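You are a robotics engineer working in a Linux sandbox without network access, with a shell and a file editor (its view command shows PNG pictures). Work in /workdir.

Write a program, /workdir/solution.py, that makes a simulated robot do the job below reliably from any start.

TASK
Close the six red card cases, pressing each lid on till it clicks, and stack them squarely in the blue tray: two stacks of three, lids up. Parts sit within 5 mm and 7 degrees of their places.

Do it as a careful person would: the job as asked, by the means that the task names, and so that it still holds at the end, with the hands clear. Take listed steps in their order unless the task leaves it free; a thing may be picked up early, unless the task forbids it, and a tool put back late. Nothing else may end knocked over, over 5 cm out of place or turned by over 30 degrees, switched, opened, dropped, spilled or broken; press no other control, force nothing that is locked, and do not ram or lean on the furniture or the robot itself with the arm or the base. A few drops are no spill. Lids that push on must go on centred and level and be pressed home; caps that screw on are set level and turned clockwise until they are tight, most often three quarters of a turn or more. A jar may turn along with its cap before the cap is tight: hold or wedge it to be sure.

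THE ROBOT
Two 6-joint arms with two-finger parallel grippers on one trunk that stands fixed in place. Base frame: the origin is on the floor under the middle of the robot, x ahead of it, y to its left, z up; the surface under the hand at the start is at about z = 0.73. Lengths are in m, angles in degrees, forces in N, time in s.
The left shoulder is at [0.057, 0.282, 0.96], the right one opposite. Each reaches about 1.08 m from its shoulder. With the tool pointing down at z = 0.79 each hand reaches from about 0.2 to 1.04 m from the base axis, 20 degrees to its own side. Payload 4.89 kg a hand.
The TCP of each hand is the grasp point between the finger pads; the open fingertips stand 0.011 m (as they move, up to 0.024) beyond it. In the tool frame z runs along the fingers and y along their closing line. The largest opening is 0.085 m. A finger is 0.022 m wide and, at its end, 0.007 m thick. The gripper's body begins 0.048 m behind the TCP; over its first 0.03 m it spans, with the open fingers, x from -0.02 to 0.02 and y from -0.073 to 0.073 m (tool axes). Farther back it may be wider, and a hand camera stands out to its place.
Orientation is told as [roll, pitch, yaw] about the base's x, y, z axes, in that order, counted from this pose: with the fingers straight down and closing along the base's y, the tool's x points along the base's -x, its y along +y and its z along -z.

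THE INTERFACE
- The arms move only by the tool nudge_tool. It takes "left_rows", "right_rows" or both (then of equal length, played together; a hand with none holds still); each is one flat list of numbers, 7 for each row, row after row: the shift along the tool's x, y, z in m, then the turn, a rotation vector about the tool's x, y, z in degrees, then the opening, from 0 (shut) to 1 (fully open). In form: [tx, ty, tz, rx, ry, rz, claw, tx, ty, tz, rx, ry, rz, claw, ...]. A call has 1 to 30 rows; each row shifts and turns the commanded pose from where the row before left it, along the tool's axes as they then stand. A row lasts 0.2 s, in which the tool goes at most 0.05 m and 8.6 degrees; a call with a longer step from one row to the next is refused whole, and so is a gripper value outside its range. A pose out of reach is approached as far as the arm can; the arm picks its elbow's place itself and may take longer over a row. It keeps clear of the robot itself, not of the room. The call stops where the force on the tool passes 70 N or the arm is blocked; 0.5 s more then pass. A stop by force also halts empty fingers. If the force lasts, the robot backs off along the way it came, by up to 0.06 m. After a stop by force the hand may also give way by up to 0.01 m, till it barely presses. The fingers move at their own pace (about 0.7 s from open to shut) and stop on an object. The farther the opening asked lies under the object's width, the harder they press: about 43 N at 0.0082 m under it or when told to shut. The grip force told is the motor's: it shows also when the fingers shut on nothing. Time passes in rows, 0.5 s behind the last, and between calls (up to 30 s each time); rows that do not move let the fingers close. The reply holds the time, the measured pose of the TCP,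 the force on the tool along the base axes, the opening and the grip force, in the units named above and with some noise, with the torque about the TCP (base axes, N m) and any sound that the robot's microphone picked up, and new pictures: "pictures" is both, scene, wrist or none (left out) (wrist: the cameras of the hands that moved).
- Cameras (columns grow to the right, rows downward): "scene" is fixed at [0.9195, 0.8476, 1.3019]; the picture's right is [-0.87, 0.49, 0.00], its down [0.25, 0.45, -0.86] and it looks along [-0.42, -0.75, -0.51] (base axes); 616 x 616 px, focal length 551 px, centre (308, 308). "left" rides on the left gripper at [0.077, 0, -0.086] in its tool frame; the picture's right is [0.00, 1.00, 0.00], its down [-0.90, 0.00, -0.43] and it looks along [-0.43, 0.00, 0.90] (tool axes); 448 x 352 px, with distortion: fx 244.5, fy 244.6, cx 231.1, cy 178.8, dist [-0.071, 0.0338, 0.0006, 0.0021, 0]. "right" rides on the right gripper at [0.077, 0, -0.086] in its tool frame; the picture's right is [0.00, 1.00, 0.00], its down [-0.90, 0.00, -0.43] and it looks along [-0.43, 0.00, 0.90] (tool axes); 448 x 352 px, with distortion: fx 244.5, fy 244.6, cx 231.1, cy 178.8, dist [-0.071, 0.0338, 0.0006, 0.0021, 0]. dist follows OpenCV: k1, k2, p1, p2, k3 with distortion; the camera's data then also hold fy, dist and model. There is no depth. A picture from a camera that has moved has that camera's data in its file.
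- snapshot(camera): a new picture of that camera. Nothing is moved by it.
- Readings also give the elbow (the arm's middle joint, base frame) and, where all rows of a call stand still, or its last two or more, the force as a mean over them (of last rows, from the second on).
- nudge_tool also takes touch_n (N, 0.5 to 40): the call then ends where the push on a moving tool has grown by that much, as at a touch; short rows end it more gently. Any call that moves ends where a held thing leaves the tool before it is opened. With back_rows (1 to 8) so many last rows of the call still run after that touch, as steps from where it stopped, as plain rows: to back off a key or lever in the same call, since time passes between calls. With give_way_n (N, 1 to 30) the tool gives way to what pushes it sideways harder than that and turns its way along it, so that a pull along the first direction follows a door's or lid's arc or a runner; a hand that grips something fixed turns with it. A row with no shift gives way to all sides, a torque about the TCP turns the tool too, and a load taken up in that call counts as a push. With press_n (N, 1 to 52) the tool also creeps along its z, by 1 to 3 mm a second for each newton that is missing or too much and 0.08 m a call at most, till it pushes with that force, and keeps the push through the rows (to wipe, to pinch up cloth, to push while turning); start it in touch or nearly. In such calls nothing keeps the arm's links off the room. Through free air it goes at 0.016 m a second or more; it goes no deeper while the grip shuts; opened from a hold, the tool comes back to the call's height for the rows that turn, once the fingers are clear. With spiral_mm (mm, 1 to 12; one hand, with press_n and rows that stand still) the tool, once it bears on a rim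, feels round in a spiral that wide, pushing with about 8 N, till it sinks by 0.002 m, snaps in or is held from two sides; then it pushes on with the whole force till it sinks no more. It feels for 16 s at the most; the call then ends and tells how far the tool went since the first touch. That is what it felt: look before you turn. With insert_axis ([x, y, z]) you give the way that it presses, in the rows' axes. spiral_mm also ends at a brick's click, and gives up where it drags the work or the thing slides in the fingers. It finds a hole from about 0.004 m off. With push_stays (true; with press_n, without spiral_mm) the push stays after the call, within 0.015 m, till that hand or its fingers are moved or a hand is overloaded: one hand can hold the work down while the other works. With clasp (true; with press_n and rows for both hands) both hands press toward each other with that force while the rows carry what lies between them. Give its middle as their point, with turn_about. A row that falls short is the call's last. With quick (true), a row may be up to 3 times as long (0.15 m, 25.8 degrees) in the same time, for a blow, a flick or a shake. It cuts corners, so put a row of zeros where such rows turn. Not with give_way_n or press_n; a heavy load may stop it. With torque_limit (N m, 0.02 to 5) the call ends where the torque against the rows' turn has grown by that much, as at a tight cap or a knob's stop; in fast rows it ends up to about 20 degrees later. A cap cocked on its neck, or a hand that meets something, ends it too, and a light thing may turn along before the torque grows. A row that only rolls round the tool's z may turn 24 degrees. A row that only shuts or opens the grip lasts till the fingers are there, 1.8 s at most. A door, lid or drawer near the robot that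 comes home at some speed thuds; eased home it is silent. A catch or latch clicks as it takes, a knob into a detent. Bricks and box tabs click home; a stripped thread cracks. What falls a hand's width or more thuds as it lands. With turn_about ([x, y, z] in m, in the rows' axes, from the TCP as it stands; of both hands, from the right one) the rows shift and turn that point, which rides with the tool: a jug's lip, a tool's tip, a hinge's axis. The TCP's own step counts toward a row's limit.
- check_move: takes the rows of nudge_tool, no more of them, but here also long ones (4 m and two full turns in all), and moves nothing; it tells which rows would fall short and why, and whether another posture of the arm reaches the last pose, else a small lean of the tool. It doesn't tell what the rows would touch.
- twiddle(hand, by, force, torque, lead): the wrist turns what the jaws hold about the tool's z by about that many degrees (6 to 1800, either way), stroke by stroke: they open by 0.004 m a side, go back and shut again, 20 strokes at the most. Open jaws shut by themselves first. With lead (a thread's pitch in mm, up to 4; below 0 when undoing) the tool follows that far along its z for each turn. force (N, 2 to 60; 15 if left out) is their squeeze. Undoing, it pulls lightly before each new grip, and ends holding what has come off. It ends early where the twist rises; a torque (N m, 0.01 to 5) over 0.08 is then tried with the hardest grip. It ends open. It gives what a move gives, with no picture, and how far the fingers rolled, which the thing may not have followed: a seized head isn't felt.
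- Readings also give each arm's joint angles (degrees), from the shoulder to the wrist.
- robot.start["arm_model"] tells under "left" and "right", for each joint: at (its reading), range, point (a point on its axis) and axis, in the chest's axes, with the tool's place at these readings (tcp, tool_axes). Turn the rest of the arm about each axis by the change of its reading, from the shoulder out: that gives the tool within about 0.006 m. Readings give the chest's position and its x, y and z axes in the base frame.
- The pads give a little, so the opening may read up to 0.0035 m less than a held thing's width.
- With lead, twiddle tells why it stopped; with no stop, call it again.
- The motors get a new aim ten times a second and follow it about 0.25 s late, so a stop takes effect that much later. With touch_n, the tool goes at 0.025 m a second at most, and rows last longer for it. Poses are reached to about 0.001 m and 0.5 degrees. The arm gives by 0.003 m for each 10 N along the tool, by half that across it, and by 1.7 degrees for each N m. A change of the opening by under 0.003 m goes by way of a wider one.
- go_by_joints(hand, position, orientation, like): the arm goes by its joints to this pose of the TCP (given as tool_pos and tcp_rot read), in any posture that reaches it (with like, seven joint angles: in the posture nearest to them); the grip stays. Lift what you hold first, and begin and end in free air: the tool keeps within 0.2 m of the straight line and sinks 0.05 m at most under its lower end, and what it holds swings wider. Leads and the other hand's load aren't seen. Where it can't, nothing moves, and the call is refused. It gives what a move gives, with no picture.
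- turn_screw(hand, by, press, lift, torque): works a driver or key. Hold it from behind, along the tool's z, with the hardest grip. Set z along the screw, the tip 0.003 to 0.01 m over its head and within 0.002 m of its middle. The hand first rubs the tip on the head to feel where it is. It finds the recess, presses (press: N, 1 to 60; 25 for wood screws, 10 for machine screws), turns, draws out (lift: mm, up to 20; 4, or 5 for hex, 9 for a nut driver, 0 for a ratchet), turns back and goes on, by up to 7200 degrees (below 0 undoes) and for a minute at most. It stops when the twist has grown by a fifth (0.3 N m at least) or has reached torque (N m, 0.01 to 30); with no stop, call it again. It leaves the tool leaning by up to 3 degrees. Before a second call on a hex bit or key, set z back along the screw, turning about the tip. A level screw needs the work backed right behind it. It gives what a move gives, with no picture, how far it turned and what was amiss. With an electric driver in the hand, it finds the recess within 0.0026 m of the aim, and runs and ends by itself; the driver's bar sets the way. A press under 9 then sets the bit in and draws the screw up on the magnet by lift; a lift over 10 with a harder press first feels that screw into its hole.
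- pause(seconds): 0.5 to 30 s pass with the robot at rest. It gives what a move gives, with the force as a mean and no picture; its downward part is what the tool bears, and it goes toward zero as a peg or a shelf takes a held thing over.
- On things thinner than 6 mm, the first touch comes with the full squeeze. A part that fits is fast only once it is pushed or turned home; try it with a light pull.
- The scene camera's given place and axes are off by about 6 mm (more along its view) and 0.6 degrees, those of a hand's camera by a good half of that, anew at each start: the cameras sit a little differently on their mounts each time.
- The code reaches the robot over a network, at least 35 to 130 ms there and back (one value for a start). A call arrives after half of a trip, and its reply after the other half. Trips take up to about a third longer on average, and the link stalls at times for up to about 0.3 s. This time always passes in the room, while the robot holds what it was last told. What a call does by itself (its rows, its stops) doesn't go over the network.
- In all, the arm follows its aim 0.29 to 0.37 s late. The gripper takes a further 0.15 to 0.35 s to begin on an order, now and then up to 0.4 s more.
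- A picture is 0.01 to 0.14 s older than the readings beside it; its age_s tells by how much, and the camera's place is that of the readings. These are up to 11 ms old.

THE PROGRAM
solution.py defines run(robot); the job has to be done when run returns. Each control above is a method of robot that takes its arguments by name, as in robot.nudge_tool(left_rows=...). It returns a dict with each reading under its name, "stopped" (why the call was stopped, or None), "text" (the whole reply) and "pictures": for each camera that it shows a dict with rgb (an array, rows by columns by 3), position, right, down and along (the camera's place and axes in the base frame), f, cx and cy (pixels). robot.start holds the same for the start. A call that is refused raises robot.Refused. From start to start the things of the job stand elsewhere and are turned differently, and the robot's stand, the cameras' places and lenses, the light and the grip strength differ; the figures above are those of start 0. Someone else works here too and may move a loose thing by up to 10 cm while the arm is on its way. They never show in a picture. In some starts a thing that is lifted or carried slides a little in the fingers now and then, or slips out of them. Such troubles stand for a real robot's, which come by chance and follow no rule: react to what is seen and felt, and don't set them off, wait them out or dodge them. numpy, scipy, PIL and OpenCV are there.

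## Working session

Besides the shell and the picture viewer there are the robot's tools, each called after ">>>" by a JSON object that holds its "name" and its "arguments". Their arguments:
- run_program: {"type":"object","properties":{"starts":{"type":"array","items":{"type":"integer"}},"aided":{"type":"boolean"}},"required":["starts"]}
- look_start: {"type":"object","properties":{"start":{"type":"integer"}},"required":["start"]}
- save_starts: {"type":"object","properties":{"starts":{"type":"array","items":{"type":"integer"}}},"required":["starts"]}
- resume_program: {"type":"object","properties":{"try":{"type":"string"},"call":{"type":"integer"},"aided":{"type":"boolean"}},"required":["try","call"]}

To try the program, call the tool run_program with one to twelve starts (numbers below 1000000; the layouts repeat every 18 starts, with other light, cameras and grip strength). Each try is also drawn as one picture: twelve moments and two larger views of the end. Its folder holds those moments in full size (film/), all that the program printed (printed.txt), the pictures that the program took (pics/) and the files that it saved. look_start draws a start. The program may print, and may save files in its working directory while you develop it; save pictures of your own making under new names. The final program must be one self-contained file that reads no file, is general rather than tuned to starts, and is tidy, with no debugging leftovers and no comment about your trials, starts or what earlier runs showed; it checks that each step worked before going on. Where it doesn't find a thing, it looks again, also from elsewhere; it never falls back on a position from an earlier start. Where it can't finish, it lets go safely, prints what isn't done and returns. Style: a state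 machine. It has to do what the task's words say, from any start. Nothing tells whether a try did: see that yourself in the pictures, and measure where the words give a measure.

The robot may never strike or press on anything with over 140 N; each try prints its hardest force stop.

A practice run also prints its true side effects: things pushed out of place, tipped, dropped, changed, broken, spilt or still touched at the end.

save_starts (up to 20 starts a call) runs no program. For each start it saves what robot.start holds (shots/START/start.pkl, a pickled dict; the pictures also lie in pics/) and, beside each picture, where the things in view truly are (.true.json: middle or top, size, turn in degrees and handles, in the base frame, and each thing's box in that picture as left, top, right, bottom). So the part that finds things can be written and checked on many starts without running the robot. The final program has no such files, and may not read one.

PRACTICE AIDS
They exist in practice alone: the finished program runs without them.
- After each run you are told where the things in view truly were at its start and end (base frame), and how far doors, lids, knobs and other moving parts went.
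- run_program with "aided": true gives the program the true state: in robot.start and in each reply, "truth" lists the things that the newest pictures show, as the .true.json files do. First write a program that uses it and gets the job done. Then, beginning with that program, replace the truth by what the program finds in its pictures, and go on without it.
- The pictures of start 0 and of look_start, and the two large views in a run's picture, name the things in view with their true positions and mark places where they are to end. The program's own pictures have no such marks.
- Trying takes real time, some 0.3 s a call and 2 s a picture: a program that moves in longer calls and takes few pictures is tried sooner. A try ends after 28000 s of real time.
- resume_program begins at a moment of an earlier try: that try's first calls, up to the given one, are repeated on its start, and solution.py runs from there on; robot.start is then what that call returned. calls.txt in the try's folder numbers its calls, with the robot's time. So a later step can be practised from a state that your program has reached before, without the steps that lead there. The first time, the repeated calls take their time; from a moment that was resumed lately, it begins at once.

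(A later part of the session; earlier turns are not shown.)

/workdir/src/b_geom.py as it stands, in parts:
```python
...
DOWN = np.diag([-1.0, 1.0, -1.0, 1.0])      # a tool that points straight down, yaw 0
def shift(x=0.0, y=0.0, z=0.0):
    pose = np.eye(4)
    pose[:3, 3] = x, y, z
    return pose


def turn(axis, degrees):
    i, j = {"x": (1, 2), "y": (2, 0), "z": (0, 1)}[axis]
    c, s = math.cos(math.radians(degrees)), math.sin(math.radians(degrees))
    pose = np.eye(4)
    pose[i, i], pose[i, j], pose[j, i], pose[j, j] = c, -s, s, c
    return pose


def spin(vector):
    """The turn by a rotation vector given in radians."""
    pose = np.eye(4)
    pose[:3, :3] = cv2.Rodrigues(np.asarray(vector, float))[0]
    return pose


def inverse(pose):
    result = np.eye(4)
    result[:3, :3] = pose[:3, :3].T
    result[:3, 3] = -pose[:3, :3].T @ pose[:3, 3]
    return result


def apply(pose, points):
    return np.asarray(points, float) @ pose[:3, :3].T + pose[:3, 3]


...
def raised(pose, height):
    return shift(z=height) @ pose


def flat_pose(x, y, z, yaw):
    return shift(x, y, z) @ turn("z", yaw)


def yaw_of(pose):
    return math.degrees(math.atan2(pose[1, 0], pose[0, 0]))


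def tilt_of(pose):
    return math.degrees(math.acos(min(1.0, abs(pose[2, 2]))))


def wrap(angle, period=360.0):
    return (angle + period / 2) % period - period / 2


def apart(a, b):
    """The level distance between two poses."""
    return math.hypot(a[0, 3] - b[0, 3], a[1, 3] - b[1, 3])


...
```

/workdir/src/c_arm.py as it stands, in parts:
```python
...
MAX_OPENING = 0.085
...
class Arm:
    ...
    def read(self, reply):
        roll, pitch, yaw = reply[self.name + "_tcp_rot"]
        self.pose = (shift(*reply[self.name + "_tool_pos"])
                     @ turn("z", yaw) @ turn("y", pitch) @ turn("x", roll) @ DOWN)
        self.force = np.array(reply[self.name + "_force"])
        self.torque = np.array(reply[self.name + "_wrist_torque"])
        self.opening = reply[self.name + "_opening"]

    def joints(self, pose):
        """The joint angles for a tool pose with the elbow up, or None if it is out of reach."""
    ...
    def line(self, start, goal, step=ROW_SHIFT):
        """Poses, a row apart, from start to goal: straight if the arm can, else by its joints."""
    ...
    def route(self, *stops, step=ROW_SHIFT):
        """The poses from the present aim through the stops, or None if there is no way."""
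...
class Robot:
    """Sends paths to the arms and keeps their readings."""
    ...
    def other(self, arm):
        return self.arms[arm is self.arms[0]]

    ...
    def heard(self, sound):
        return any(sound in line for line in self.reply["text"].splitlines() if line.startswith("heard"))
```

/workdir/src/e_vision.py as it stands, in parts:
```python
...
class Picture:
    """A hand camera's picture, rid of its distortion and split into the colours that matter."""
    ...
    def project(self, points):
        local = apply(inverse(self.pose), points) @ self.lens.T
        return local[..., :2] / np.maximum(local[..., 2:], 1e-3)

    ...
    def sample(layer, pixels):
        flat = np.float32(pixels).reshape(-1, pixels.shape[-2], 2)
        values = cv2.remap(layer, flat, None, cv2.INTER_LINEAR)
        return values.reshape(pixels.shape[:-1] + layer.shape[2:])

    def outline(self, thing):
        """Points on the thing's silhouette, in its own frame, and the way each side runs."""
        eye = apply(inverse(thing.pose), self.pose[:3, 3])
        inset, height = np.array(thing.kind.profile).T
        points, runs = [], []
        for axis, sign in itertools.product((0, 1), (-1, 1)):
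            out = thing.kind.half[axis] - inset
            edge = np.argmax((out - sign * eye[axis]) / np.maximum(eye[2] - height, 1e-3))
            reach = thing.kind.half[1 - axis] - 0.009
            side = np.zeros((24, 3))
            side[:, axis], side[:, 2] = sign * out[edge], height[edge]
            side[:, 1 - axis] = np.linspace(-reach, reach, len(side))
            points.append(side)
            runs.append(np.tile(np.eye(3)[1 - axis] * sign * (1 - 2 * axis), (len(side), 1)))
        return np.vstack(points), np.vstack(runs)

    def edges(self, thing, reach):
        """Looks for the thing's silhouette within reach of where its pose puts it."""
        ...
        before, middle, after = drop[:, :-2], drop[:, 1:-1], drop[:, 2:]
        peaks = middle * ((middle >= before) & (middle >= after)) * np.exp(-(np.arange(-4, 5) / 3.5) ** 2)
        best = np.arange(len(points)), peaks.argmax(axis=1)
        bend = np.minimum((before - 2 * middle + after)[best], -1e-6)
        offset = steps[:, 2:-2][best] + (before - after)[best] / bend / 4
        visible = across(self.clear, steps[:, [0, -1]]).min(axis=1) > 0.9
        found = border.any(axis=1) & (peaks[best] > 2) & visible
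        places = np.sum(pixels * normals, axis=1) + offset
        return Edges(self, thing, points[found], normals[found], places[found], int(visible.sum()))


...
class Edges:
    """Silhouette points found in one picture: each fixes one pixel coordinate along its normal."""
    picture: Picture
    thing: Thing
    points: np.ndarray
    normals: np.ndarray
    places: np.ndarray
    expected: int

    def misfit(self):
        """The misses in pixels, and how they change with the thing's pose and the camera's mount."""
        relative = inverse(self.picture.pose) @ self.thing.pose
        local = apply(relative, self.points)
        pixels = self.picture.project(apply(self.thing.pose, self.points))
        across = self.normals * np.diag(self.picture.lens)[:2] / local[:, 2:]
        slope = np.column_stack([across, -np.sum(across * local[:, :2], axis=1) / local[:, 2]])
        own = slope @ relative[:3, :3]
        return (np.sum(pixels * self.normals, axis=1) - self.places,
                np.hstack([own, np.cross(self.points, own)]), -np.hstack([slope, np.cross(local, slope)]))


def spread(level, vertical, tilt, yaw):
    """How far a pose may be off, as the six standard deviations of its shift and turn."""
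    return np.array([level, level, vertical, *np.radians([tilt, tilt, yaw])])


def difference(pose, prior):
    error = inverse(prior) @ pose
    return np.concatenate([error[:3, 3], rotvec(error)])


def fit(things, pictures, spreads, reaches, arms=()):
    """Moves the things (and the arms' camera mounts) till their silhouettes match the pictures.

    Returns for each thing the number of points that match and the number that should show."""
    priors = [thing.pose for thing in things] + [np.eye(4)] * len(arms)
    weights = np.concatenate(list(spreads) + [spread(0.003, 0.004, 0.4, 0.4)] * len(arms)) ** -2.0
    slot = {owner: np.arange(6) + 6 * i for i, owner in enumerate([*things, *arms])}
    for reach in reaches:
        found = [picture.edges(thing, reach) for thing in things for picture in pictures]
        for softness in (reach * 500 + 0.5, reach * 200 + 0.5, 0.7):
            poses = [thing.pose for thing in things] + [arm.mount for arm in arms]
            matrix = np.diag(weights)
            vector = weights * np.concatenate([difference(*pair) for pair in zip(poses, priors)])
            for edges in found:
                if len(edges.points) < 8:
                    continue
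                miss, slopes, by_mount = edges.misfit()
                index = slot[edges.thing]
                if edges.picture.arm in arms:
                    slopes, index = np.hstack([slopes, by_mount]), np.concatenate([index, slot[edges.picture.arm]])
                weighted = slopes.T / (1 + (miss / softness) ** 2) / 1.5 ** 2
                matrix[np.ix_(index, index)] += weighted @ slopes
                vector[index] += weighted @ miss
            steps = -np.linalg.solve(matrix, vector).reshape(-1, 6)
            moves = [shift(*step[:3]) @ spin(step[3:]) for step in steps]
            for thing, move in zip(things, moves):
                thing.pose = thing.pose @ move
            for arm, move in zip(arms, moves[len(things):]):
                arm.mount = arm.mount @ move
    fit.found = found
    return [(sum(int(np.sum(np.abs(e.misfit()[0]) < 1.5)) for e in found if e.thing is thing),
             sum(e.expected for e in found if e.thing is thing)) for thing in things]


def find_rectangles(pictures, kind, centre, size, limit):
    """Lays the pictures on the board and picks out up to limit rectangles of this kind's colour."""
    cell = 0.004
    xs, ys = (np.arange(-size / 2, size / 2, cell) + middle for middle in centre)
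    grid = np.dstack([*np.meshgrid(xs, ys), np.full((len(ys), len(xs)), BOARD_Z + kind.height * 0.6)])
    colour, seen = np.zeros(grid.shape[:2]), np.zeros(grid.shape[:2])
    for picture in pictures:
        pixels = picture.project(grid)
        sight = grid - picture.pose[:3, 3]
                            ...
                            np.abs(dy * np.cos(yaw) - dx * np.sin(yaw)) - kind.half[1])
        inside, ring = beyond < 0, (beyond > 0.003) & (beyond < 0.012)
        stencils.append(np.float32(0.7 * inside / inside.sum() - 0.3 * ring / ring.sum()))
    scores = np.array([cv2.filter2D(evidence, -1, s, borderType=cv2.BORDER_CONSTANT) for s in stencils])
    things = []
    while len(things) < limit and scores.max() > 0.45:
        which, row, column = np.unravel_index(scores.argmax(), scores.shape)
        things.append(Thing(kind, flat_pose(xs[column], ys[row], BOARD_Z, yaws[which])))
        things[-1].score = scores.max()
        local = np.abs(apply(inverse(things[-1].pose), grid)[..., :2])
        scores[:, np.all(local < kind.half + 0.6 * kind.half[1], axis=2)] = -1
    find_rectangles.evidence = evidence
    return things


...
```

View /workdir/w.png

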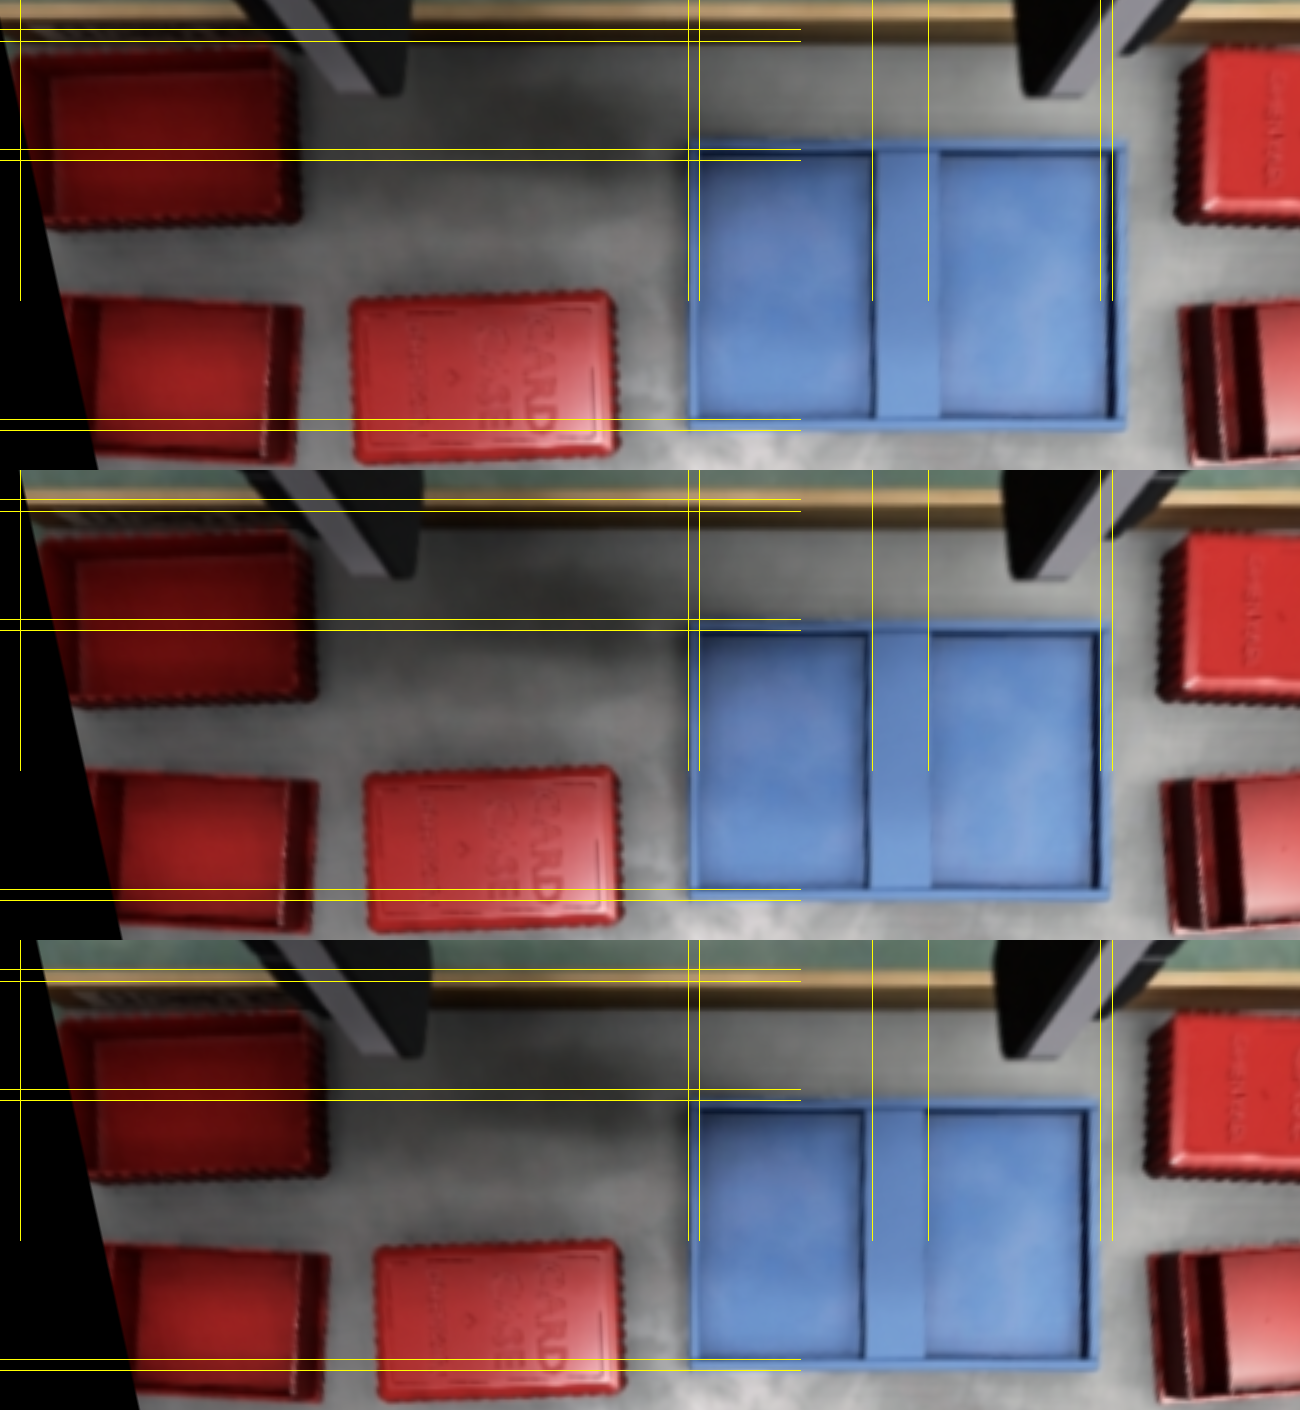

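```bash
cd /workdir; cat > src/a_head.py <<'EOF'
"""Closes six card cases and stacks them in the tray, two stacks of three.

The job is a state machine (see Job).  Lengths are in m, angles in degrees.  A pose is a
4 x 4 matrix in the base frame.
"""
import itertools
import math
from dataclasses import dataclass
from enum import Enum, auto

import cv2
import numpy as np
from scipy.optimize import linear_sum_assignment
from scipy.spatial.transform import Rotation
EOF
cat > src/d_things.py <<'EOF'

# ------------------------------------------------------------------------------ things

TABLE_Z, BOARD_Z = 0.730, 0.742
BOARD_HALF = np.array([0.44, 0.17])
TRAY_ON_BOARD = 0.04                # from the board's middle toward its rail
POCKETS = (-0.058, 0.058)           # along the tray
POCKET_FLOOR = 0.004
HALF = np.array([0.0625, 0.040])    # half the length and width of a base, a lid or a case
HEIGHT, CASE_HEIGHT = 0.022, 0.025
DIVIDER = 0.0375                    # from a base's middle to the wall across it
CASES, STACK_HEIGHT = 6, 3


@dataclass(frozen=True, eq=False)
class Kind:
    """A sort of thing.  Its outline is a pile of rectangles, each given as (inset, height)."""
    name: str
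    colour: str
    half: np.ndarray
    profile: tuple

    @property
    def height(self):
        return self.profile[-1][1]


BASE = Kind("base", "red", HALF, ((0.0, 0.0), (0.0, 0.002), (0.0032, HEIGHT)))
LID = Kind("lid", "red", HALF, ((0.0003, 0.0), (0.0003, 0.0185), (0.0036, HEIGHT)))
UPTURNED = Kind("upturned lid", "red", HALF, ((0.0036, 0.0), (0.0005, 0.0035), (0.0006, HEIGHT)))
CASE = Kind("case", "red", HALF, ((0.0, 0.0), (0.0003, 0.0215), (0.0036, CASE_HEIGHT)))
STACKED = Kind("stacked case", "red", HALF, CASE.profile[1:])     # its foot doesn't show
TRAY = Kind("tray", "blue", np.array([0.106, 0.0705]), ((0.0003, 0.0), (0.0003, 0.014)))
RAIL = Kind("rail", "wood", np.array([BOARD_HALF[0], 0.004]), ((0.0, 0.0), (0.0, 0.024)))
BOARD = Kind("board", "grey", BOARD_HALF, ((0.0, 0.0), (0.0, BOARD_Z - TABLE_Z)))


def lattice(xs, ys, zs):
    return np.array(list(itertools.product(xs, ys, zs)))


@dataclass(eq=False)
class Thing:
    """The pose is that of the middle of the underside, with x along the length and z up."""
    kind: Kind
    pose: np.ndarray

    def corners(self):
        x, y = self.kind.half
        return apply(self.pose, lattice((-x, x), (-y, y), (0, self.kind.height)))

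    @property
    def lies_flat(self):
        return tilt_of(self.pose) < 0.5 and abs(self.pose[2, 3] - BOARD_Z) < 0.002


class World:
    """Where everything is believed to be."""

    def __init__(self, tray):
        if tray.pose[:2, 1] @ tray.pose[:2, 3] < 0:
            tray.pose = tray.pose @ turn("z", 180)      # its y points away from the robot
        self.tray = tray
        self.parts = []
        self.stacks = ([], [])

    @property
    def board(self):
        return self.tray.pose @ shift(y=-TRAY_ON_BOARD)

    def of(self, *kinds):
        return [part for part in self.parts if part.kind in kinds]

    def place(self, pocket, level):
        """Where the case at this level of this pocket's stack belongs."""
        return self.tray.pose @ flat_pose(POCKETS[pocket], 0, POCKET_FLOOR + level * CASE_HEIGHT, 90)

    def overhang(self, points):
        """How far each point is outside the board."""
        return np.max(np.abs(apply(inverse(self.board), points)[..., :2]) - BOARD_HALF, axis=-1)

    def blocked(self, points, margin, but=None):
        """For each point, whether it is in or under something."""
        fixed = [Thing(BOARD, raised(self.board, -BOARD.height)), self.tray,
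                 Thing(RAIL, self.board @ shift(y=BOARD_HALF[1] - RAIL.half[1]))]
        result = points[..., 2] < TABLE_Z + margin
        for thing in (*fixed, *self.parts, *self.stacks[0], *self.stacks[1]):
            if thing is not but:
                local = apply(inverse(thing.pose), points)
                result |= ((np.abs(local[..., 0]) < thing.kind.half[0] + margin)
                           & (np.abs(local[..., 1]) < thing.kind.half[1] + margin)
                           & (local[..., 2] < thing.kind.height + margin))
        return result

    def free_spots(self, but=None):
        """Poses on the board where a part would lie with room for the fingers beside it."""
        board = self.board
        spots = np.array([board @ flat_pose(*spot[:2], 0, spot[2]) for spot in lattice(
            np.arange(-0.38, 0.39, 0.02), np.arange(-0.12, 0.111, 0.0115 * 2), (0, 45, 90, 135))])
        room = lattice(np.linspace(-0.072, 0.072, 9), np.linspace(-0.05, 0.05, 7), [0.01])
        points = np.einsum("sij,pj->spi", spots[:, :3, :3], room) + spots[:, None, :3, 3]
        return spots[~self.blocked(points, 0.002, but).any(axis=1) & (self.overhang(points).max(axis=1) < 0.012)]
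EOF
python3 - <<'EOF'
s=open('/workdir/src/e_vision.py').read()
s=s.replace('''    def outline(self, thing):''','''    def hide(self, thing):
        """Marks the part of the picture that this thing covers as saying nothing of others."""
        hull = cv2.convexHull(np.int32(np.clip(self.project(thing.corners()), -5000, 5000)))
        cv2.fillConvexPoly(self.clear, hull, 0)
        cv2.polylines(self.clear, [hull], True, 0, 5)

    def outline(self, thing):''')
s=s.replace('''            edge = np.argmax(''','''            if height[0] > 0 and sign * eye[axis] > out[0]:
                continue
            edge = np.argmax(''')
s=s.replace("side = np.zeros((24, 3))","side = np.zeros((40, 3))").replace("/ 1.5 ** 2","/ 2.0 ** 2")
s=s.replace('''    fit.found = found
''','').replace('''        things[-1].score = scores.max()
''','').replace('''    find_rectangles.evidence = evidence
''','')
s=s.replace('''def fit(things, pictures, spreads, reaches, arms=()):
    """Moves the things (and the arms' camera mounts) till their silhouettes match the pictures.

    Returns for each thing the number of points that match and the number that should show."""
''','''def fit(things, pictures, spreads, reaches, arms=()):
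    """Moves the things (and the arms' camera mounts) till their silhouettes match the pictures.

    Returns for each thing the share of its visible silhouette that matches in the end."""
''')
a=s.index("    return [(sum(int(np.sum"); b=s.index("def find_rectangles")
s=s[:a]+'''    return [match([edges for edges in found if edges.thing is thing]) for thing in things]


def match(found):
    hits = sum(np.sum(np.abs(edges.misfit()[0]) < edges.tolerance) for edges in found)
    return hits / max(40, sum(edges.expected for edges in found))


def lay(thing, pictures, reach):
    """Fits a loose part: flat on the board, unless it clearly lies in some other way."""
    reaches = (reach, 0.005, 0.003)
    flat = Thing(thing.kind, flat_pose(*thing.pose[:2, 3], BOARD_Z, yaw_of(thing.pose)))
    flat_match, = fit([flat], pictures, [spread(reach, 0.0001, 0.02, 6)], reaches)
    free_match, = fit([thing], pictures, [spread(reach, 0.008, 6, 6)], reaches)
    nearly_flat = tilt_of(thing.pose) < 2.5 and abs(thing.pose[2, 3] - BOARD_Z) < 0.004
    if nearly_flat or flat_match > 0.9 * free_match:
        thing.pose = flat.pose
    return max(flat_match, free_match)


def wall_shade(thing, pictures, walls):
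    """How much darker than the floor before them these inner walls look, as a log ratio.

    A wall is given by the axis that it crosses and its place on that axis."""
    shades, weights = [0.0], [1e-6]
    for picture, (axis, place) in itertools.product(pictures, walls):
        eye = apply(inverse(thing.pose), picture.pose[:3, 3])
        slope = (place - eye[axis]) / (eye[2] - HEIGHT)
        behind = -0.6 if abs(place) < HALF[axis] - 0.01 else 0.0
        if abs(slope) < 0.1 or not behind < slope * np.sign(place) < 1.3:
            continue
        points = np.zeros((2, 12, 3))
        points[..., 1 - axis] = np.linspace(-0.023, 0.023, 12)
        points[..., axis] = [[place], [place - math.copysign(0.0055, slope)]]
        points[..., 2] = [[0.012], [0.002]]
        pixels = picture.project(apply(thing.pose, points))
        visible = picture.sample(picture.clear, pixels).min(axis=0) > 0.9
        light = np.log(picture.sample(picture.rgb, pixels).mean(axis=2) + 3)
        if visible.sum() > 5:
            shades.append(np.median((light[0] - light[1])[visible]))
            weights.append(min(abs(slope), 0.6) ** 2 / (eye @ eye))
    return np.average(shades, weights=weights)


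def openness(thing, pictures):
    """Well above 0 for a part that shows dark inner walls, about 0 for one with a top."""
    return -wall_shade(thing, pictures, [(axis, sign * (HALF[axis] - 0.004)) for axis in (0, 1) for sign in (-1, 1)])


def classify(thing, pictures):
    """A base has a wall across it; an upturned lid is open but has none."""
    divided = -min(wall_shade(thing, pictures, [(0, sign * DIVIDER)]) for sign in (-1, 1))
    if openness(thing, pictures) < 0.36:
        return LID
    return BASE if divided > 0.36 else UPTURNED


'''+s[b:]
s=s.replace("places[found], int(visible.sum()))","places[found], int(visible.sum()),\n                     tolerance=max(1.3, 0.0009 * scale))")
s=s.replace('''    expected: int

''','''    expected: int
    tolerance: float

''')
open('/workdir/src/e_vision.py','w').write(s)
EOF
cat > src/f_plan.py <<'EOF'

# ---------------------------------------------------------------------------- planning

HOVER = 0.047                       # how far above its grasp a hand waits and looks
LID_ON = CASE_HEIGHT - HEIGHT       # a closed lid's underside above its base's
TURN_OVER = shift(z=HEIGHT) @ turn("y", 180)


class State(Enum):
    FIND_TRAY = auto()
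    SURVEY = auto()
    PLAN = auto()
    PICK = auto()
    HAND_OVER = auto()
    CLOSE = auto()
    MOVE = auto()
    STACK = auto()
    RECOVER = auto()
    FINISH = auto()


def tip_depth(opening):
    """How far the fingertips stand beyond the TCP."""
    return 0.0235 - 0.0125 * (opening / MAX_OPENING) ** 3


def gripper_points(opening):
    """Points on the gripper and its camera, in the tool's frame."""
    tip, inner = tip_depth(min(opening, 0.08)), opening / 2
    return np.vstack([
        lattice((-0.011, 0, 0.011), (-inner - 0.0075, -inner, inner, inner + 0.0075), np.linspace(tip - 0.036, tip, 7)),
        lattice((-0.014, 0.014), (-inner - 0.018, inner + 0.018), [-0.031]),
        lattice((-0.02, 0.02), np.linspace(-0.073, 0.073, 7), (-0.045, -0.07)),
        lattice((-0.042, 0.042), (-0.042, 0, 0.042), (-0.093, -0.13, -0.17)),
        lattice([0.062], (-0.016, 0.016), [-0.093]), lattice([0.091], (-0.016, 0.016), [-0.079]),
        lattice([0.101], (-0.016, 0.016), [-0.1])])


@dataclass(eq=False)
class Grasp:
    pose: np.ndarray        # of the tool, in the part's frame
    opening: float          # of the fingers on their way there
    width: float            # of what they close on
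    cost: float

    def __post_init__(self):
        self.points = gripper_points(self.opening)


def make_grasp(spot, tilt, lowest, width, cost):
    """A grasp at this spot of a part, leaning by tilt, with the fingertips this far above its foot."""
    lean = math.radians(abs(tilt))
    height = lowest + tip_depth(width) * math.cos(lean) + 0.011 * math.sin(lean)
    return Grasp(spot @ shift(z=height) @ turn("y", tilt) @ DOWN, min(MAX_OPENING, width + 0.016), width, cost)


def span_grasps(lowest, offsets, tilts):
    """Grasps across a part's width."""
    return [make_grasp(turn("z", end) @ shift(offset), tilt, lowest, 2 * HALF[1],
                       abs(tilt) / 15 + (tilt < -20) + abs(offset) / 0.02)
            for end, offset, tilt in itertools.product((0, 180), offsets, tilts)]


def wall_grasps():
    """Grasps on one wall of an open part."""
    return [make_grasp(turn("z", side) @ shift(HALF[side % 180 // 90] - 0.0028) @ turn("z", way), tilt, 0.007, 0.002,
                       8 + abs(tilt) / 15)
            for side, way, tilt in itertools.product((0, 90, 180, 270), (-90, 90), (0, 25, 45))]


OFFSETS, TILTS = (0, -0.02, 0.02, -0.038, 0.038), (0, -15, 15, -28, 28, 42)
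LEVEL_GRASPS = span_grasps(0.007, [0], [0])
GIVING_GRASPS = span_grasps(0.003, [0.038], (42, 32))
STACKING_GRASPS = span_grasps(0.0125, OFFSETS[:3], TILTS[:5])
MOVING_GRASPS = span_grasps(0.005, OFFSETS, TILTS)
WALL_GRASPS = wall_grasps()


@dataclass
class Errand:
    """Which arm takes which part how, and the state that deals with it once it is lifted."""
    cost: float
    arm: Arm
    part: Thing
    grasp: Grasp
    then: State
    goal: object = None


def cheapest(options):
    return min(options, key=lambda option: option[0], default=None)


def effort(arm, start, goal):
    """About how many seconds a move takes."""
    first, last = arm.joints(start), arm.joints(goal)
    swing = 0.0 if first is None else np.abs(last - first).max()
    return swing / 90 + apart(start, goal) / 0.2 + max(0.0, 40 - last[2]) / 15


def view_pose(arm, target, distance, heading):
    """A tool pose whose camera has the target in the free upper half of its picture."""
    outward = np.asarray(target[:2]) - arm.root[:2]
    axis = np.array([outward[1], -outward[0], 0]) / np.linalg.norm(outward)
    for lean in range(0, 56, 6):
        pose = (shift(*target) @ spin(math.radians(lean) * axis) @ turn("z", heading) @ shift(z=distance)
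                @ DOWN @ turn("y", 11) @ shift(-0.077, 0, 0.086))
        angles = arm.joints(pose)
        if angles is not None and angles[2] > 25:
            return pose
    return None


class Planner:
    """Chooses what to do next from what the arms can reach and the fingers have room for."""

    def __init__(self, robot, world):
        self.robot, self.world = robot, world
        self.failures = []      # errands that went wrong cost more the next time
        self.chance = np.random.default_rng(0)

    def fits(self, arm, tool, grasp, but, elbow=15):
        for pose in (tool, raised(tool, HOVER + 0.02)):
            angles = arm.joints(pose)
            if angles is None or angles[2] < elbow:
                return False
        return not self.world.blocked(apply(tool, grasp.points), 0.0015, but).any()

    def pickups(self, part, grasps):
        """The ways to take a part: (cost, arm, grasp, tool pose)."""
        for arm, grasp in itertools.product(self.robot.arms, grasps):
            tool = part.pose @ grasp.pose
            if self.fits(arm, tool, grasp, part):
                failed = sum(1 + 3 * (errand.arm is arm) + 3 * (errand.grasp is grasp)
                             for errand in self.failures if apart(errand.part.pose, part.pose) < 0.02)
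                yield grasp.cost + effort(arm, arm.aim, tool) / 2 + failed, arm, grasp, tool

    def is_seat(self, base):
        """Whether a base lies firmly enough to have a lid pressed on."""
        return base.lies_flat and self.world.overhang(base.corners()).max() < 0.014

    def seats(self, arm, grasp, start):
        """The bases that this arm can put its lid on: (cost, base, the lid's turn on it)."""
        for base, end in itertools.product(filter(self.is_seat, self.world.of(BASE)), (0, 180)):
            tool = base.pose @ flat_pose(0, 0, LID_ON, end) @ grasp.pose
            if self.fits(arm, tool, grasp, base, elbow=25):
                yield effort(arm, start, tool) - 6 * arm.side * base.pose[1, 3], base, end

    def pockets(self, arm, grasp, start):
        """The pockets that this arm can put its case in: (cost, pocket, the case's turn in it)."""
        heights = [len(stack) for stack in self.world.stacks]
        for pocket, end in itertools.product((0, 1), (0, 180)):
            tool = self.world.place(pocket, heights[pocket]) @ turn("z", end) @ grasp.pose
            if heights[pocket] == min(heights) < STACK_HEIGHT and self.fits(arm, tool, grasp, None):
                yield effort(arm, start, tool), pocket, end

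    def landings(self, arm, grasp, start, spots, but=None):
        """Those of the spots where this arm can set its part down: (cost, the part's pose)."""
        for spot, end in itertools.product(spots, (0, 180)):
            pose = spot @ turn("z", end)
            if self.fits(arm, pose @ grasp.pose, grasp, but):
                yield effort(arm, start, pose @ grasp.pose), pose

    def meeting(self, giver, grasp):
        """Where an upturned lid can change hands: (cost, the giver's pose, the taker's grasp)."""
        taker, options = self.robot.other(giver), []
        middle = self.world.board[:2, 3]
        for back, heading, roll, taking in itertools.product((0.04, 0.1, 0.16), range(-45, 46, 15),
                                                             (55, 65, 75), LEVEL_GRASPS):
            giving = (flat_pose(middle[0] - back, middle[1] + 0.02 * giver.side, 0.9, heading - 90 * giver.side)
                      @ turn("y", -roll) @ DOWN)
            tool = giving @ inverse(grasp.pose) @ TURN_OVER @ taking.pose
            angles = [giver.joints(giving), taker.joints(tool), taker.joints(tool @ shift(z=-0.09))]
            if all(q is not None and q[2] > 25 and abs(q[5]) < 160 for q in angles):
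                strain = max(abs(q[4] - 90) for q in angles) + max(tilt_of(giving), tilt_of(tool))
                options.append((strain / 10 + back * 20 + (tool[2, 0] < 0), giving, taking))
        return cheapest(options)

    def closing_errands(self):
        for lid in self.world.of(LID):
            for cost, arm, grasp, tool in self.pickups(lid, LEVEL_GRASPS):
                if seat := cheapest(self.seats(arm, grasp, tool)):
                    yield Errand(cost + seat[0], arm, lid, grasp, State.CLOSE)
        for lid in self.world.of(UPTURNED):
            for cost, arm, grasp, _ in self.pickups(lid, GIVING_GRASPS):
                taker = self.robot.other(arm)
                if any(self.seats(taker, LEVEL_GRASPS[0], taker.aim)) or any(
                        self.landings(taker, LEVEL_GRASPS[0], taker.aim, self.world.free_spots(lid), lid)):
                    yield Errand(cost - 20, arm, lid, grasp, State.HAND_OVER)

    def stacking_errands(self):
        for case in self.world.of(CASE):
            for cost, arm, grasp, tool in self.pickups(case, STACKING_GRASPS):
                if pocket := cheapest(self.pockets(arm, grasp, tool)):
                    yield Errand(cost + pocket[0], arm, case, grasp, State.STACK)

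    def served(self, part, pose):
        """How many arms could do this part's next step if it lay at this pose."""
        if part.kind is BASE and not self.is_seat(Thing(BASE, pose)):
            return 0
        grasps = GIVING_GRASPS if part.kind is UPTURNED else LEVEL_GRASPS
        return sum(any(self.fits(arm, pose @ grasp.pose, grasp, part, elbow=30) for grasp in grasps)
                   for arm in self.robot.arms)

    def moving_errands(self, waiting):
        """Brings a waiting part to where more arms can serve it, else makes room by another."""
        for part in self.world.parts:
            grasps = MOVING_GRASPS + (WALL_GRASPS if part.kind in (BASE, UPTURNED) else [])
            pickups = sorted(self.pickups(part, grasps), key=lambda pickup: pickup[0])
            spots = self.world.free_spots(part)
            spots = [spot for spot in spots[self.chance.permutation(len(spots))] if apart(spot, part.pose) > 0.03]
            if part in waiting:
                now = self.served(part, part.pose)
                ranked = [(self.served(part, spot), spot) for spot in spots[:150]]
                choices = [(30 * now - 10 * count, [spot for value, spot in ranked if value == count])
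                           for count in (2, 1) if count > now]
            else:
                choices = []
            crowding = min((apart(part.pose, other.pose) for other in waiting if other is not part), default=1)
            choices.append((100 + 100 * crowding + self.chance.uniform(0, 20), spots[:20]))
            for (extra, goals), arm in itertools.product(choices, self.robot.arms):
                for cost, _, grasp, tool in [pickup for pickup in pickups if pickup[1] is arm][:6]:
                    if landing := cheapest(self.landings(arm, grasp, tool, goals[:40], part)):
                        yield Errand(extra + cost + landing[0], arm, part, grasp, State.MOVE, landing[1])
                        break

    def next_errand(self):
        """All cases are closed before the first is stacked."""
        waiting = self.world.of(BASE, LID, UPTURNED)
        direct = self.closing_errands() if waiting else self.stacking_errands()
        for errands in (direct, self.moving_errands(waiting or self.world.of(CASE))):
            if errand := min(errands, key=lambda errand: errand.cost, default=None):
                return errand
        return None
EOF
cat > src/g_job.py <<'EOF'

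# ----------------------------------------------------------------------------- the job

MAX_STEPS, MAX_TROUBLES = 260, 30
GOOD_MATCH = 0.55
TOUCH = 3.0                         # N
# Looks of the left and right hand: (along the board, across it, distance, heading).
SURVEY_LOOKS = (((0.31, 0.0, 0.37, 0), (0.12, -0.08, 0.37, 0)),
                ((0.12, -0.08, 0.37, 0), (0.31, 0.0, 0.37, 0)),
                ((0.13, -0.02, 0.27, 80), (0.36, -0.02, 0.27, 80)),
                ((0.36, -0.02, 0.27, -80), (0.13, -0.02, 0.27, -80)))


class Trouble(Exception):
    """Something is not as it was expected to be."""


@dataclass
class Load:
    """A part in a hand.  The grasp's pose follows what the hand's camera sees."""
    part: Thing
    grasp: Grasp


class Job:
    """The state machine: each state is a method that does one step and returns the next state."""

    def __init__(self, link):
        self.link = link
        self.robot = Robot(link)
        self.world = self.planner = self.errand = None
        self.loads = {}
        self.calibrated = self.surveyed = False
        self.troubles = 0

    def run(self):
        state = State.FIND_TRAY
        for _ in range(MAX_STEPS):
            if state is State.FINISH or self.troubles > MAX_TROUBLES:
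                break
            try:
                state = getattr(self, state.name.lower())()
            except (Trouble, self.link.Refused) as trouble:
                print(f"{state.name}: {trouble}")
                self.troubles += 1
                state = State.RECOVER
        self.finish()

    # ------------------------------------------------------------------------ moving

    def play(self, paths, **options):
        """Plays paths that should run freely.  Returns whether they ended at a touch."""
        if any(path is None for path in paths.values()):
            raise Trouble("out of reach")
        finished = self.robot.play(paths, **options)
        for arm, load in list(self.loads.items()):
            if arm.opening < load.grasp.width - 0.012 or self.robot.lost(arm):
                del self.loads[arm]
                raise Trouble(f"the {load.part.kind.name} slipped out of the {arm.name} hand")
            load.part.pose = arm.pose @ inverse(load.grasp.pose)
        if not finished and not self.robot.touched():
            raise Trouble(self.robot.reply["stopped"])
        return not finished

    def go(self, arm, *stops, **options):
        return self.play({arm: arm.route(*stops)}, **options)

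    def feel(self, arm, goal, touch=TOUCH):
        """Moves slowly toward the goal.  Returns whether the hand met something on the way."""
        return self.play({arm: arm.route(goal, step=0.005)}, touch_n=touch)

    def grip(self, arm, opening):
        arm.claw = opening / MAX_OPENING
        self.play({arm: [arm.aim]}, rest=0)

    def way(self, arm, goal):
        """The lowest path to the goal on which the hand and its load clear everything."""
        points = gripper_points(MAX_OPENING)
        if arm in self.loads:
            load = self.loads[arm]
            body = lattice(np.linspace(-HALF[0], HALF[0], 6), np.linspace(-HALF[1], HALF[1], 4), (0, HEIGHT))
            points = np.vstack([load.grasp.points, apply(inverse(load.grasp.pose), body)])
        for level in min(arm.aim[2, 3], goal[2, 3]) + np.arange(0, 0.25, 0.015):
            first, last = (raised(pose, max(0.0, level - pose[2, 3])) for pose in (arm.aim, goal))
            middle = arm.line(first, last)
            if middle and not self.world.blocked(np.array([apply(pose, points) for pose in middle]), 0.011).any():
                rise = arm.line(arm.aim, first) + [first] if first[2, 3] > arm.aim[2, 3] else []
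                return rise + middle + ([last] + arm.line(last, goal) if last[2, 3] > goal[2, 3] else [])
        return None

    def travel(self, arm, goal):
        self.play({arm: self.way(arm, goal)})

    def park(self, *arms):
        paths = {}
        for arm in arms:
            rest = flat_pose(0.45, 0.42 * arm.side, 1.0, 0) @ DOWN
            if np.linalg.norm(arm.aim[:3, 3] - rest[:3, 3]) > 0.02:
                paths[arm] = arm.route(rest) if self.world is None else self.way(arm, rest)
        if paths:
            self.play(paths, rest=0)

    def approach(self, arm, goal, heights):
        """Comes down over the goal in short steps, each correcting where the last one landed."""
        for height in heights:
            if self.feel(arm, raised(goal, height)):
                return False
            arm.aim = arm.pose
        return True

    # ----------------------------------------------------------------------- looking

    def look(self, arm):
        return Picture(self.link.snapshot(camera=arm.name)["pictures"][arm.name], arm)

    def look_with_both(self, poses):
        poses = {arm: pose for arm, pose in zip(self.robot.arms, poses) if pose is not None}
        if poses:
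            self.play({arm: arm.route(pose) if self.world is None else self.way(arm, pose)
                       for arm, pose in poses.items()}, rest=2)
        return [self.look(arm) for arm in poses]

    def look_in_hand(self, arm, picture):
        """Updates where the load sits in the hand, and hides it in the picture."""
        load = self.loads[arm]
        seen = Thing(load.part.kind, load.part.pose)
        leeway = np.array([0.01, 0.001, 0.004, 0.002, 0.06, 0.003])
        found, = fit([seen], [picture], [leeway], (0.016, 0.006, 0.003, 0.002))
        slide = difference(seen.pose, load.part.pose)
        if found < 0.4:
            raise Trouble(f"the {seen.kind.name} is not where the hand took it")
        if np.all(np.abs(slide[[0, 2, 4]]) < [0.0015, 0.0025, 0.04]):
            seen.pose = load.part.pose
            fit([seen], [picture], [np.array([1e-5, 0.001, 1e-5, 1e-5, 1e-5, 1e-5])], (0.003, 0.002))
        load.part.pose = seen.pose
        load.grasp = Grasp(inverse(seen.pose) @ arm.pose, load.grasp.opening, load.grasp.width, 0)

    def count_stack(self, pocket, pictures):
        """The cases that sit squarely in a pocket, judged by the height of the top one."""
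        best, stack = GOOD_MATCH, []
        for level in range(STACK_HEIGHT):
            top = Thing(STACKED, self.world.place(pocket, level))
            found, = fit([top], pictures, [spread(0.004, 0.0005, 0.1, 3)], (0.008, 0.004, 0.003))
            if found > best:
                best, stack = found, [Thing(STACKED, self.world.place(pocket, below)) for below in range(level)] + [top]
        return stack

    def check_top(self, pocket):
        """Takes a stack's top case for a loose one again if it is not on its place."""
        stack = self.world.stacks[pocket]
        if stack:
            place = self.world.place(pocket, len(stack) - 1)
            if apart(stack[-1].pose, place) > 0.0035 or abs(wrap(yaw_of(stack[-1].pose) - yaw_of(place), 180)) > 3.5:
                self.world.parts.append(Thing(CASE, stack.pop().pose))

    def find_parts(self, pictures):
        """The loose parts in the pictures.  The first time, this also calibrates the cameras."""
        tray = self.world.tray
        parts = find_rectangles(pictures, LID, self.world.board[:2, 3], 1.2, 2 * CASES)
        arms = () if self.calibrated else self.robot.arms
        for reaches in ((0.012, 0.006, 0.003), (0.004, 0.003)):
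            firm = [thing is tray or self.world.overhang(thing.corners()).max() < 0.02 for thing in [tray] + parts]
            fit([tray] + parts, pictures, [spread(0.01, 0.0002, 0.1, 6) if on_board else spread(0.01, 0.006, 4, 6)
                                           for on_board in firm], reaches, arms)
            for part in parts:
                part.kind = classify(part, pictures)
        tray.pose = flat_pose(*tray.pose[:2, 3], BOARD_Z, yaw_of(tray.pose))
        parts = [part for part in parts if lay(part, pictures, 0.008) > 0.3]
        for part in parts:
            part.kind = classify(part, pictures)
        return parts

    # ------------------------------------------------------------------------ states

    def find_tray(self):
        for x, y in ((0.76, 0.0), (0.6, 0.0), (0.9, 0.0), (0.7, 0.2), (0.7, -0.2)):
            pictures = self.look_with_both([view_pose(arm, (x, y + 0.2 * arm.side, BOARD_Z), 0.48, 0)
                                            for arm in self.robot.arms])
            for tray in find_rectangles(pictures, TRAY, (x, y), 1.0, 3):
                found, = fit([tray], pictures, [spread(0.02, 0.0002, 0.1, 6)], (0.015, 0.008, 0.005))
                if found > 0.4:
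                    self.world = World(tray)
                    self.planner = Planner(self.robot, self.world)
                    return State.SURVEY
        print("The tray is nowhere to be seen.")
        return State.FINISH

    def survey(self):
        world, pictures = self.world, []
        aside = 0.03 * np.array([math.sin(2.4 * self.troubles), math.cos(2.4 * self.troubles) - 1])
        for looks in SURVEY_LOOKS:
            pictures += self.look_with_both([
                view_pose(arm, apply(world.board, [aside[0] - arm.side * along, aside[1] / 2 + across, 0.01]),
                          distance, yaw_of(world.board) + 90 + heading)
                for arm, (along, across, distance, heading) in zip(self.robot.arms, looks)])
        world.stacks = tuple(self.count_stack(pocket, pictures) for pocket in (0, 1))
        stacked = world.stacks[0] + world.stacks[1]
        for picture, case in itertools.product(pictures, stacked):
            picture.hide(case)
        closed = world.of(CASE)
        world.parts = self.find_parts(pictures)
        self.mark_cases(closed, CASES - len(stacked) - len(world.of(BASE)))
        done = len(stacked) + len(world.of(CASE))
        for pocket in (0, 1):
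            self.check_top(pocket)
        if not len(world.of(BASE)) == len(world.of(LID, UPTURNED)) == CASES - done:
            raise Trouble("the parts that show do not add up to six cases")
        self.calibrated = self.surveyed = True
        return State.PLAN

    def mark_cases(self, closed, count):
        """A closed case looks like a lid: the cases are the lids nearest to where cases were."""
        lids = self.world.of(LID)
        if lids and count >= len(self.world.of(LID, UPTURNED)):
            closed = lids
        if lids and closed:
            distances = np.array([[apart(case.pose, lid.pose) for lid in lids] for case in closed])
            for _, index in zip(range(count), linear_sum_assignment(np.sqrt(distances))[1]):
                lids[index].kind = CASE

    def plan(self):
        if not self.world.parts:
            return State.FINISH if self.surveyed else State.SURVEY
        self.errand = self.planner.next_errand()
        if self.errand is None:
            raise Trouble("no part that is left can be taken")
        return State.PICK

    def pick(self):
        arm, part, grasp = self.errand.arm, self.errand.part, self.errand.grasp
        self.surveyed = False
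        self.park(self.robot.other(arm))
        arm.claw = 1.0
        self.travel(arm, raised(part.pose @ grasp.pose, HOVER))
        seen = Thing(part.kind, part.pose)
        if lay(seen, [self.look(arm)], 0.012) < GOOD_MATCH:
            raise Trouble(f"the {part.kind.name} is not where it was")
        part.pose = seen.pose
        tool = part.pose @ grasp.pose
        arm.claw = grasp.opening / MAX_OPENING
        self.go(arm, raised(tool, 0.03), rest=1 if grasp.opening == MAX_OPENING else 4)
        if self.feel(arm, tool) and arm.pose[2, 3] > tool[2, 3] + 0.003:
            raise Trouble("a finger came down on something")
        self.take(arm, part, grasp)
        self.world.parts.remove(part)
        self.go(arm, raised(arm.aim, HOVER), rest=0)
        return self.errand.then

    def take(self, arm, part, grasp):
        """Shuts the fingers, which bring the part's middle between them."""
        self.grip(arm, 0.0)
        if abs(arm.opening - grasp.width) > 0.004:
            raise Trouble(f"the fingers did not close on the {part.kind.name}")
        sunk = difference(arm.pose, part.pose @ grasp.pose)
        held = grasp.pose @ shift(sunk[0], 0, sunk[2]) @ spin([0, sunk[4], 0])
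        self.loads[arm] = Load(part, Grasp(held, grasp.opening, grasp.width, 0))

    def release(self, arm):
        load = self.loads.pop(arm)
        self.grip(arm, load.grasp.opening)
        return load.part

    def hand_over(self):
        giver, taker = self.errand.arm, self.robot.other(self.errand.arm)
        meeting = self.planner.meeting(giver, self.loads[giver].grasp)
        if meeting is None:
            raise Trouble("the hands cannot meet")
        _, giving, grasp = meeting
        self.travel(giver, giving)
        lid = Thing(LID, self.loads[giver].part.pose @ TURN_OVER)
        taker.claw = 1.0
        self.travel(taker, lid.pose @ grasp.pose @ shift(z=-0.09))
        self.go(taker, lid.pose @ grasp.pose @ shift(z=-HOVER), rest=2)
        leeway = np.array([0.01, 0.002, 0.005, 0.01, 0.08, 0.01])
        if fit([lid], [self.look(taker)], [leeway], (0.016, 0.008, 0.004, 0.002))[0] < 0.4:
            raise Trouble("the lid is not where the other hand should hold it")
        tool = lid.pose @ grasp.pose
        self.go(taker, tool @ shift(z=-0.025))
        if self.feel(taker, tool):
            raise Trouble("a finger met the lid")
        self.take(taker, lid, grasp)
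        self.release(giver)
        self.go(giver, giver.aim @ shift(z=-0.08), rest=0)
        self.park(giver)
        if any(self.planner.seats(taker, self.loads[taker].grasp, taker.aim)):
            return State.CLOSE
        self.errand.goal = None
        return State.MOVE

    def close(self):
        (arm, load), = self.loads.items()
        seat = cheapest(self.planner.seats(arm, load.grasp, arm.aim))
        if seat is None:
            raise Trouble("no base is within reach")
        _, base, end = seat
        for _ in range(3):
            self.sight(arm, base, end)
            target = base.pose @ flat_pose(0, 0, LID_ON, end)
            for _ in range(3):
                tool = target @ inverse(load.part.pose) @ arm.pose
                self.go(arm, raised(tool, 0.032))
                if self.approach(arm, tool, (0.0255, 0.022)):
                    self.feel(arm, raised(tool, -0.003))
                if arm.pose[2, 3] < tool[2, 3] + 0.005:
                    return self.press(arm, base, tool)
                target = target @ self.way_off_rim(arm, target)
                self.go(arm, raised(arm.aim, raised(tool, 0.032)[2, 3] - arm.aim[2, 3]), rest=0)
        raise Trouble("the lid does not go on")

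    def sight(self, arm, base, end):
        """Looks past the held lid at both ends of the base, and at the lid itself."""
        load, pictures = self.loads[arm], []
        toward_camera = math.copysign(1, load.grasp.pose[0, 0])
        for back in (0.128, 0.028):
            tool = base.pose @ flat_pose(0, 0, HOVER, end) @ shift(-toward_camera * back) @ load.grasp.pose
            if arm.joints(tool) is not None:
                self.play({arm: self.way(arm, tool)}, rest=2)
                pictures.append(self.look(arm))
                if back > 0.1:
                    self.look_in_hand(arm, pictures[-1])
                pictures[-1].hide(load.part)
        seen = Thing(BASE, base.pose)
        if fit([seen], pictures, [spread(0.004, 0.0001, 0.02, 2)], (0.008, 0.004, 0.002))[0] < GOOD_MATCH:
            raise Trouble("the base is not where it was")
        base.pose = seen.pose

    def way_off_rim(self, arm, target):
        """Leans on the rim to feel where the lid rests on it; the lid has to go that way."""
        self.go(arm, raised(arm.aim, -0.0015), rest=0)
        self.play({arm: [arm.aim]}, rest=3)
        lever = np.array([-arm.torque[1], arm.torque[0], 0]) / max(arm.force[2], 1.0)
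        contact = apply(inverse(target), arm.pose[:3, 3] + lever)[:2] / HALF
        landed = apply(inverse(target), self.loads[arm].part.pose[:3, 3])[:2]
        return shift(*(landed + 0.0009 * contact / max(0.5, np.linalg.norm(contact))))

    def press(self, arm, base, tool):
        """Presses the lid home, with the hand that holds it or else with shut fingertips."""
        clicked, start = self.robot.heard("snap"), arm.aim
        for depth in (0.0055, 0.0075):
            if not clicked:
                self.play({arm: arm.route(raised(start, -depth), step=0.0015) + [raised(start, -depth)] * 2})
                clicked = self.robot.heard("snap")
        self.go(arm, raised(arm.aim, arm.pose[2, 3] - arm.aim[2, 3]), rest=0)
        self.release(arm)
        base.kind = CASE
        self.go(arm, raised(tool, HOVER), rest=0)
        if not clicked:
            self.press_on_top(arm, base)
        return State.PLAN

    def press_on_top(self, arm, case):
        self.grip(arm, 0.0)
        for along in (0, -0.035, 0.035):
            tool = (shift(*apply(case.pose, [along, 0, CASE_HEIGHT + tip_depth(0)]))
                    @ turn("z", yaw_of(arm.aim) + 180) @ DOWN)
            self.go(arm, raised(tool, 0.012))
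            self.feel(arm, raised(tool, -0.014), touch=25)
            clicked = self.robot.heard("snap")
            self.go(arm, raised(tool, 0.02), rest=0)
            if clicked:
                return
        print("A lid did not click.")

    def set_down(self, arm, pose):
        """Lowers the load till it touches.  Lets go and returns it if that is at this pose."""
        load = self.loads[arm]
        self.travel(arm, raised(pose @ load.grasp.pose, 0.04))
        tool = pose @ load.grasp.pose
        touched = not self.approach(arm, tool, (0.018,)) or self.feel(arm, raised(tool, -0.006))
        if not touched or arm.pose[2, 3] > tool[2, 3] + 0.005:
            self.go(arm, raised(tool, 0.04), rest=0)
            return None
        part = self.release(arm)
        part.pose = pose
        self.go(arm, raised(arm.aim, HOVER), rest=0)
        return part

    def put_on_board(self, arm, goal=None):
        """Sets the load down at the goal, or on the nearest free spot that takes it."""
        spots = self.world.free_spots()
        for _ in range(4):
            if goal is None:
                nearest = sorted(spots, key=lambda spot: apart(spot, arm.aim))
                landings = self.planner.landings(arm, self.loads[arm].grasp, arm.aim, nearest)
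                landing = cheapest(itertools.islice(landings, 30))
                if landing is None:
                    break
                goal = landing[1]
            if part := self.set_down(arm, goal):
                self.world.parts.append(part)
                return
            spots, goal = [spot for spot in spots if apart(spot, goal) > 0.1], None
        raise Trouble("there is no free spot to set the part down")

    def move(self):
        arm, = self.loads
        self.put_on_board(arm, self.errand.goal)
        return State.PLAN

    def stack(self):
        (arm, load), = self.loads.items()
        choice = cheapest(self.planner.pockets(arm, load.grasp, arm.aim))
        if choice is None:
            raise Trouble("no pocket is within reach")
        _, pocket, end = choice
        stack = self.world.stacks[pocket]
        place = self.world.place(pocket, len(stack)) @ turn("z", end)
        self.travel(arm, raised(place @ load.grasp.pose, 0.04))
        self.look_in_hand(arm, self.look(arm))
        case = self.set_down(arm, place)
        if case is None:
            raise Trouble("the case does not come to rest at its place")
        case.kind = STACKED
        stack.append(case)
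        view = view_pose(arm, apply(place, [0, 0, CASE_HEIGHT]), 0.2, yaw_of(arm.aim) + 180)
        if view is not None:
            self.travel(arm, view)
        if fit([case], [self.look(arm)], [spread(0.004, 0.0005, 0.1, 3)], (0.008, 0.004, 0.002))[0] < GOOD_MATCH:
            raise Trouble("the case is not on its stack")
        self.check_top(pocket)
        return State.PLAN

    def recover(self):
        """Frees and empties the hands, so that everything can be looked at afresh."""
        if self.errand is not None:
            self.planner.failures.append(self.errand)
            self.errand = None
        self.empty_hands()
        return State.FIND_TRAY if self.world is None else State.SURVEY

    def empty_hands(self):
        for arm in self.robot.arms:
            if arm not in self.loads:
                if arm.claw < 1:
                    self.grip(arm, min(MAX_OPENING, arm.opening + 0.016))
                if arm.aim[2, 3] < 0.95:
                    self.go(arm, arm.aim @ shift(z=-0.05), rest=0)
                arm.claw = 1.0
        for arm in list(self.loads):
            self.park(self.robot.other(arm))
            self.put_on_board(arm)

    def finish(self):
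        try:
            if self.loads:
                self.empty_hands()
            self.park(*self.robot.arms)
        except (Trouble, self.link.Refused) as trouble:
            print(f"FINISH: {trouble}")
        if self.world is None:
            print("Not done: no case is closed or stacked.")
        elif self.surveyed and not self.world.parts:
            print("Done: six closed cases stand in the tray, in two stacks of three.")
        else:
            stacked = sum(map(len, self.world.stacks))
            print(f"Not done: {CASES - stacked} cases are not stacked, "
                  f"and {len(self.world.of(BASE))} of them are not closed.")


def run(robot):
    Job(robot).run()
EOF
python3 - <<'EOF'
s=open('/workdir/src/c_arm.py').read()
s+='''
    def touched(self):
        return "as much as was asked" in (self.reply["stopped"] or "")

    def lost(self, arm):
        stopped = self.reply["stopped"] or ""
        return f"{arm.name} hand" in stopped and "left the tool" in stopped
'''
open('/workdir/src/c_arm.py','w').write(s)
EOF
python3 -c "exec(open('/workdir/dev/lib.py').read())"
```

```text
(no output)
```

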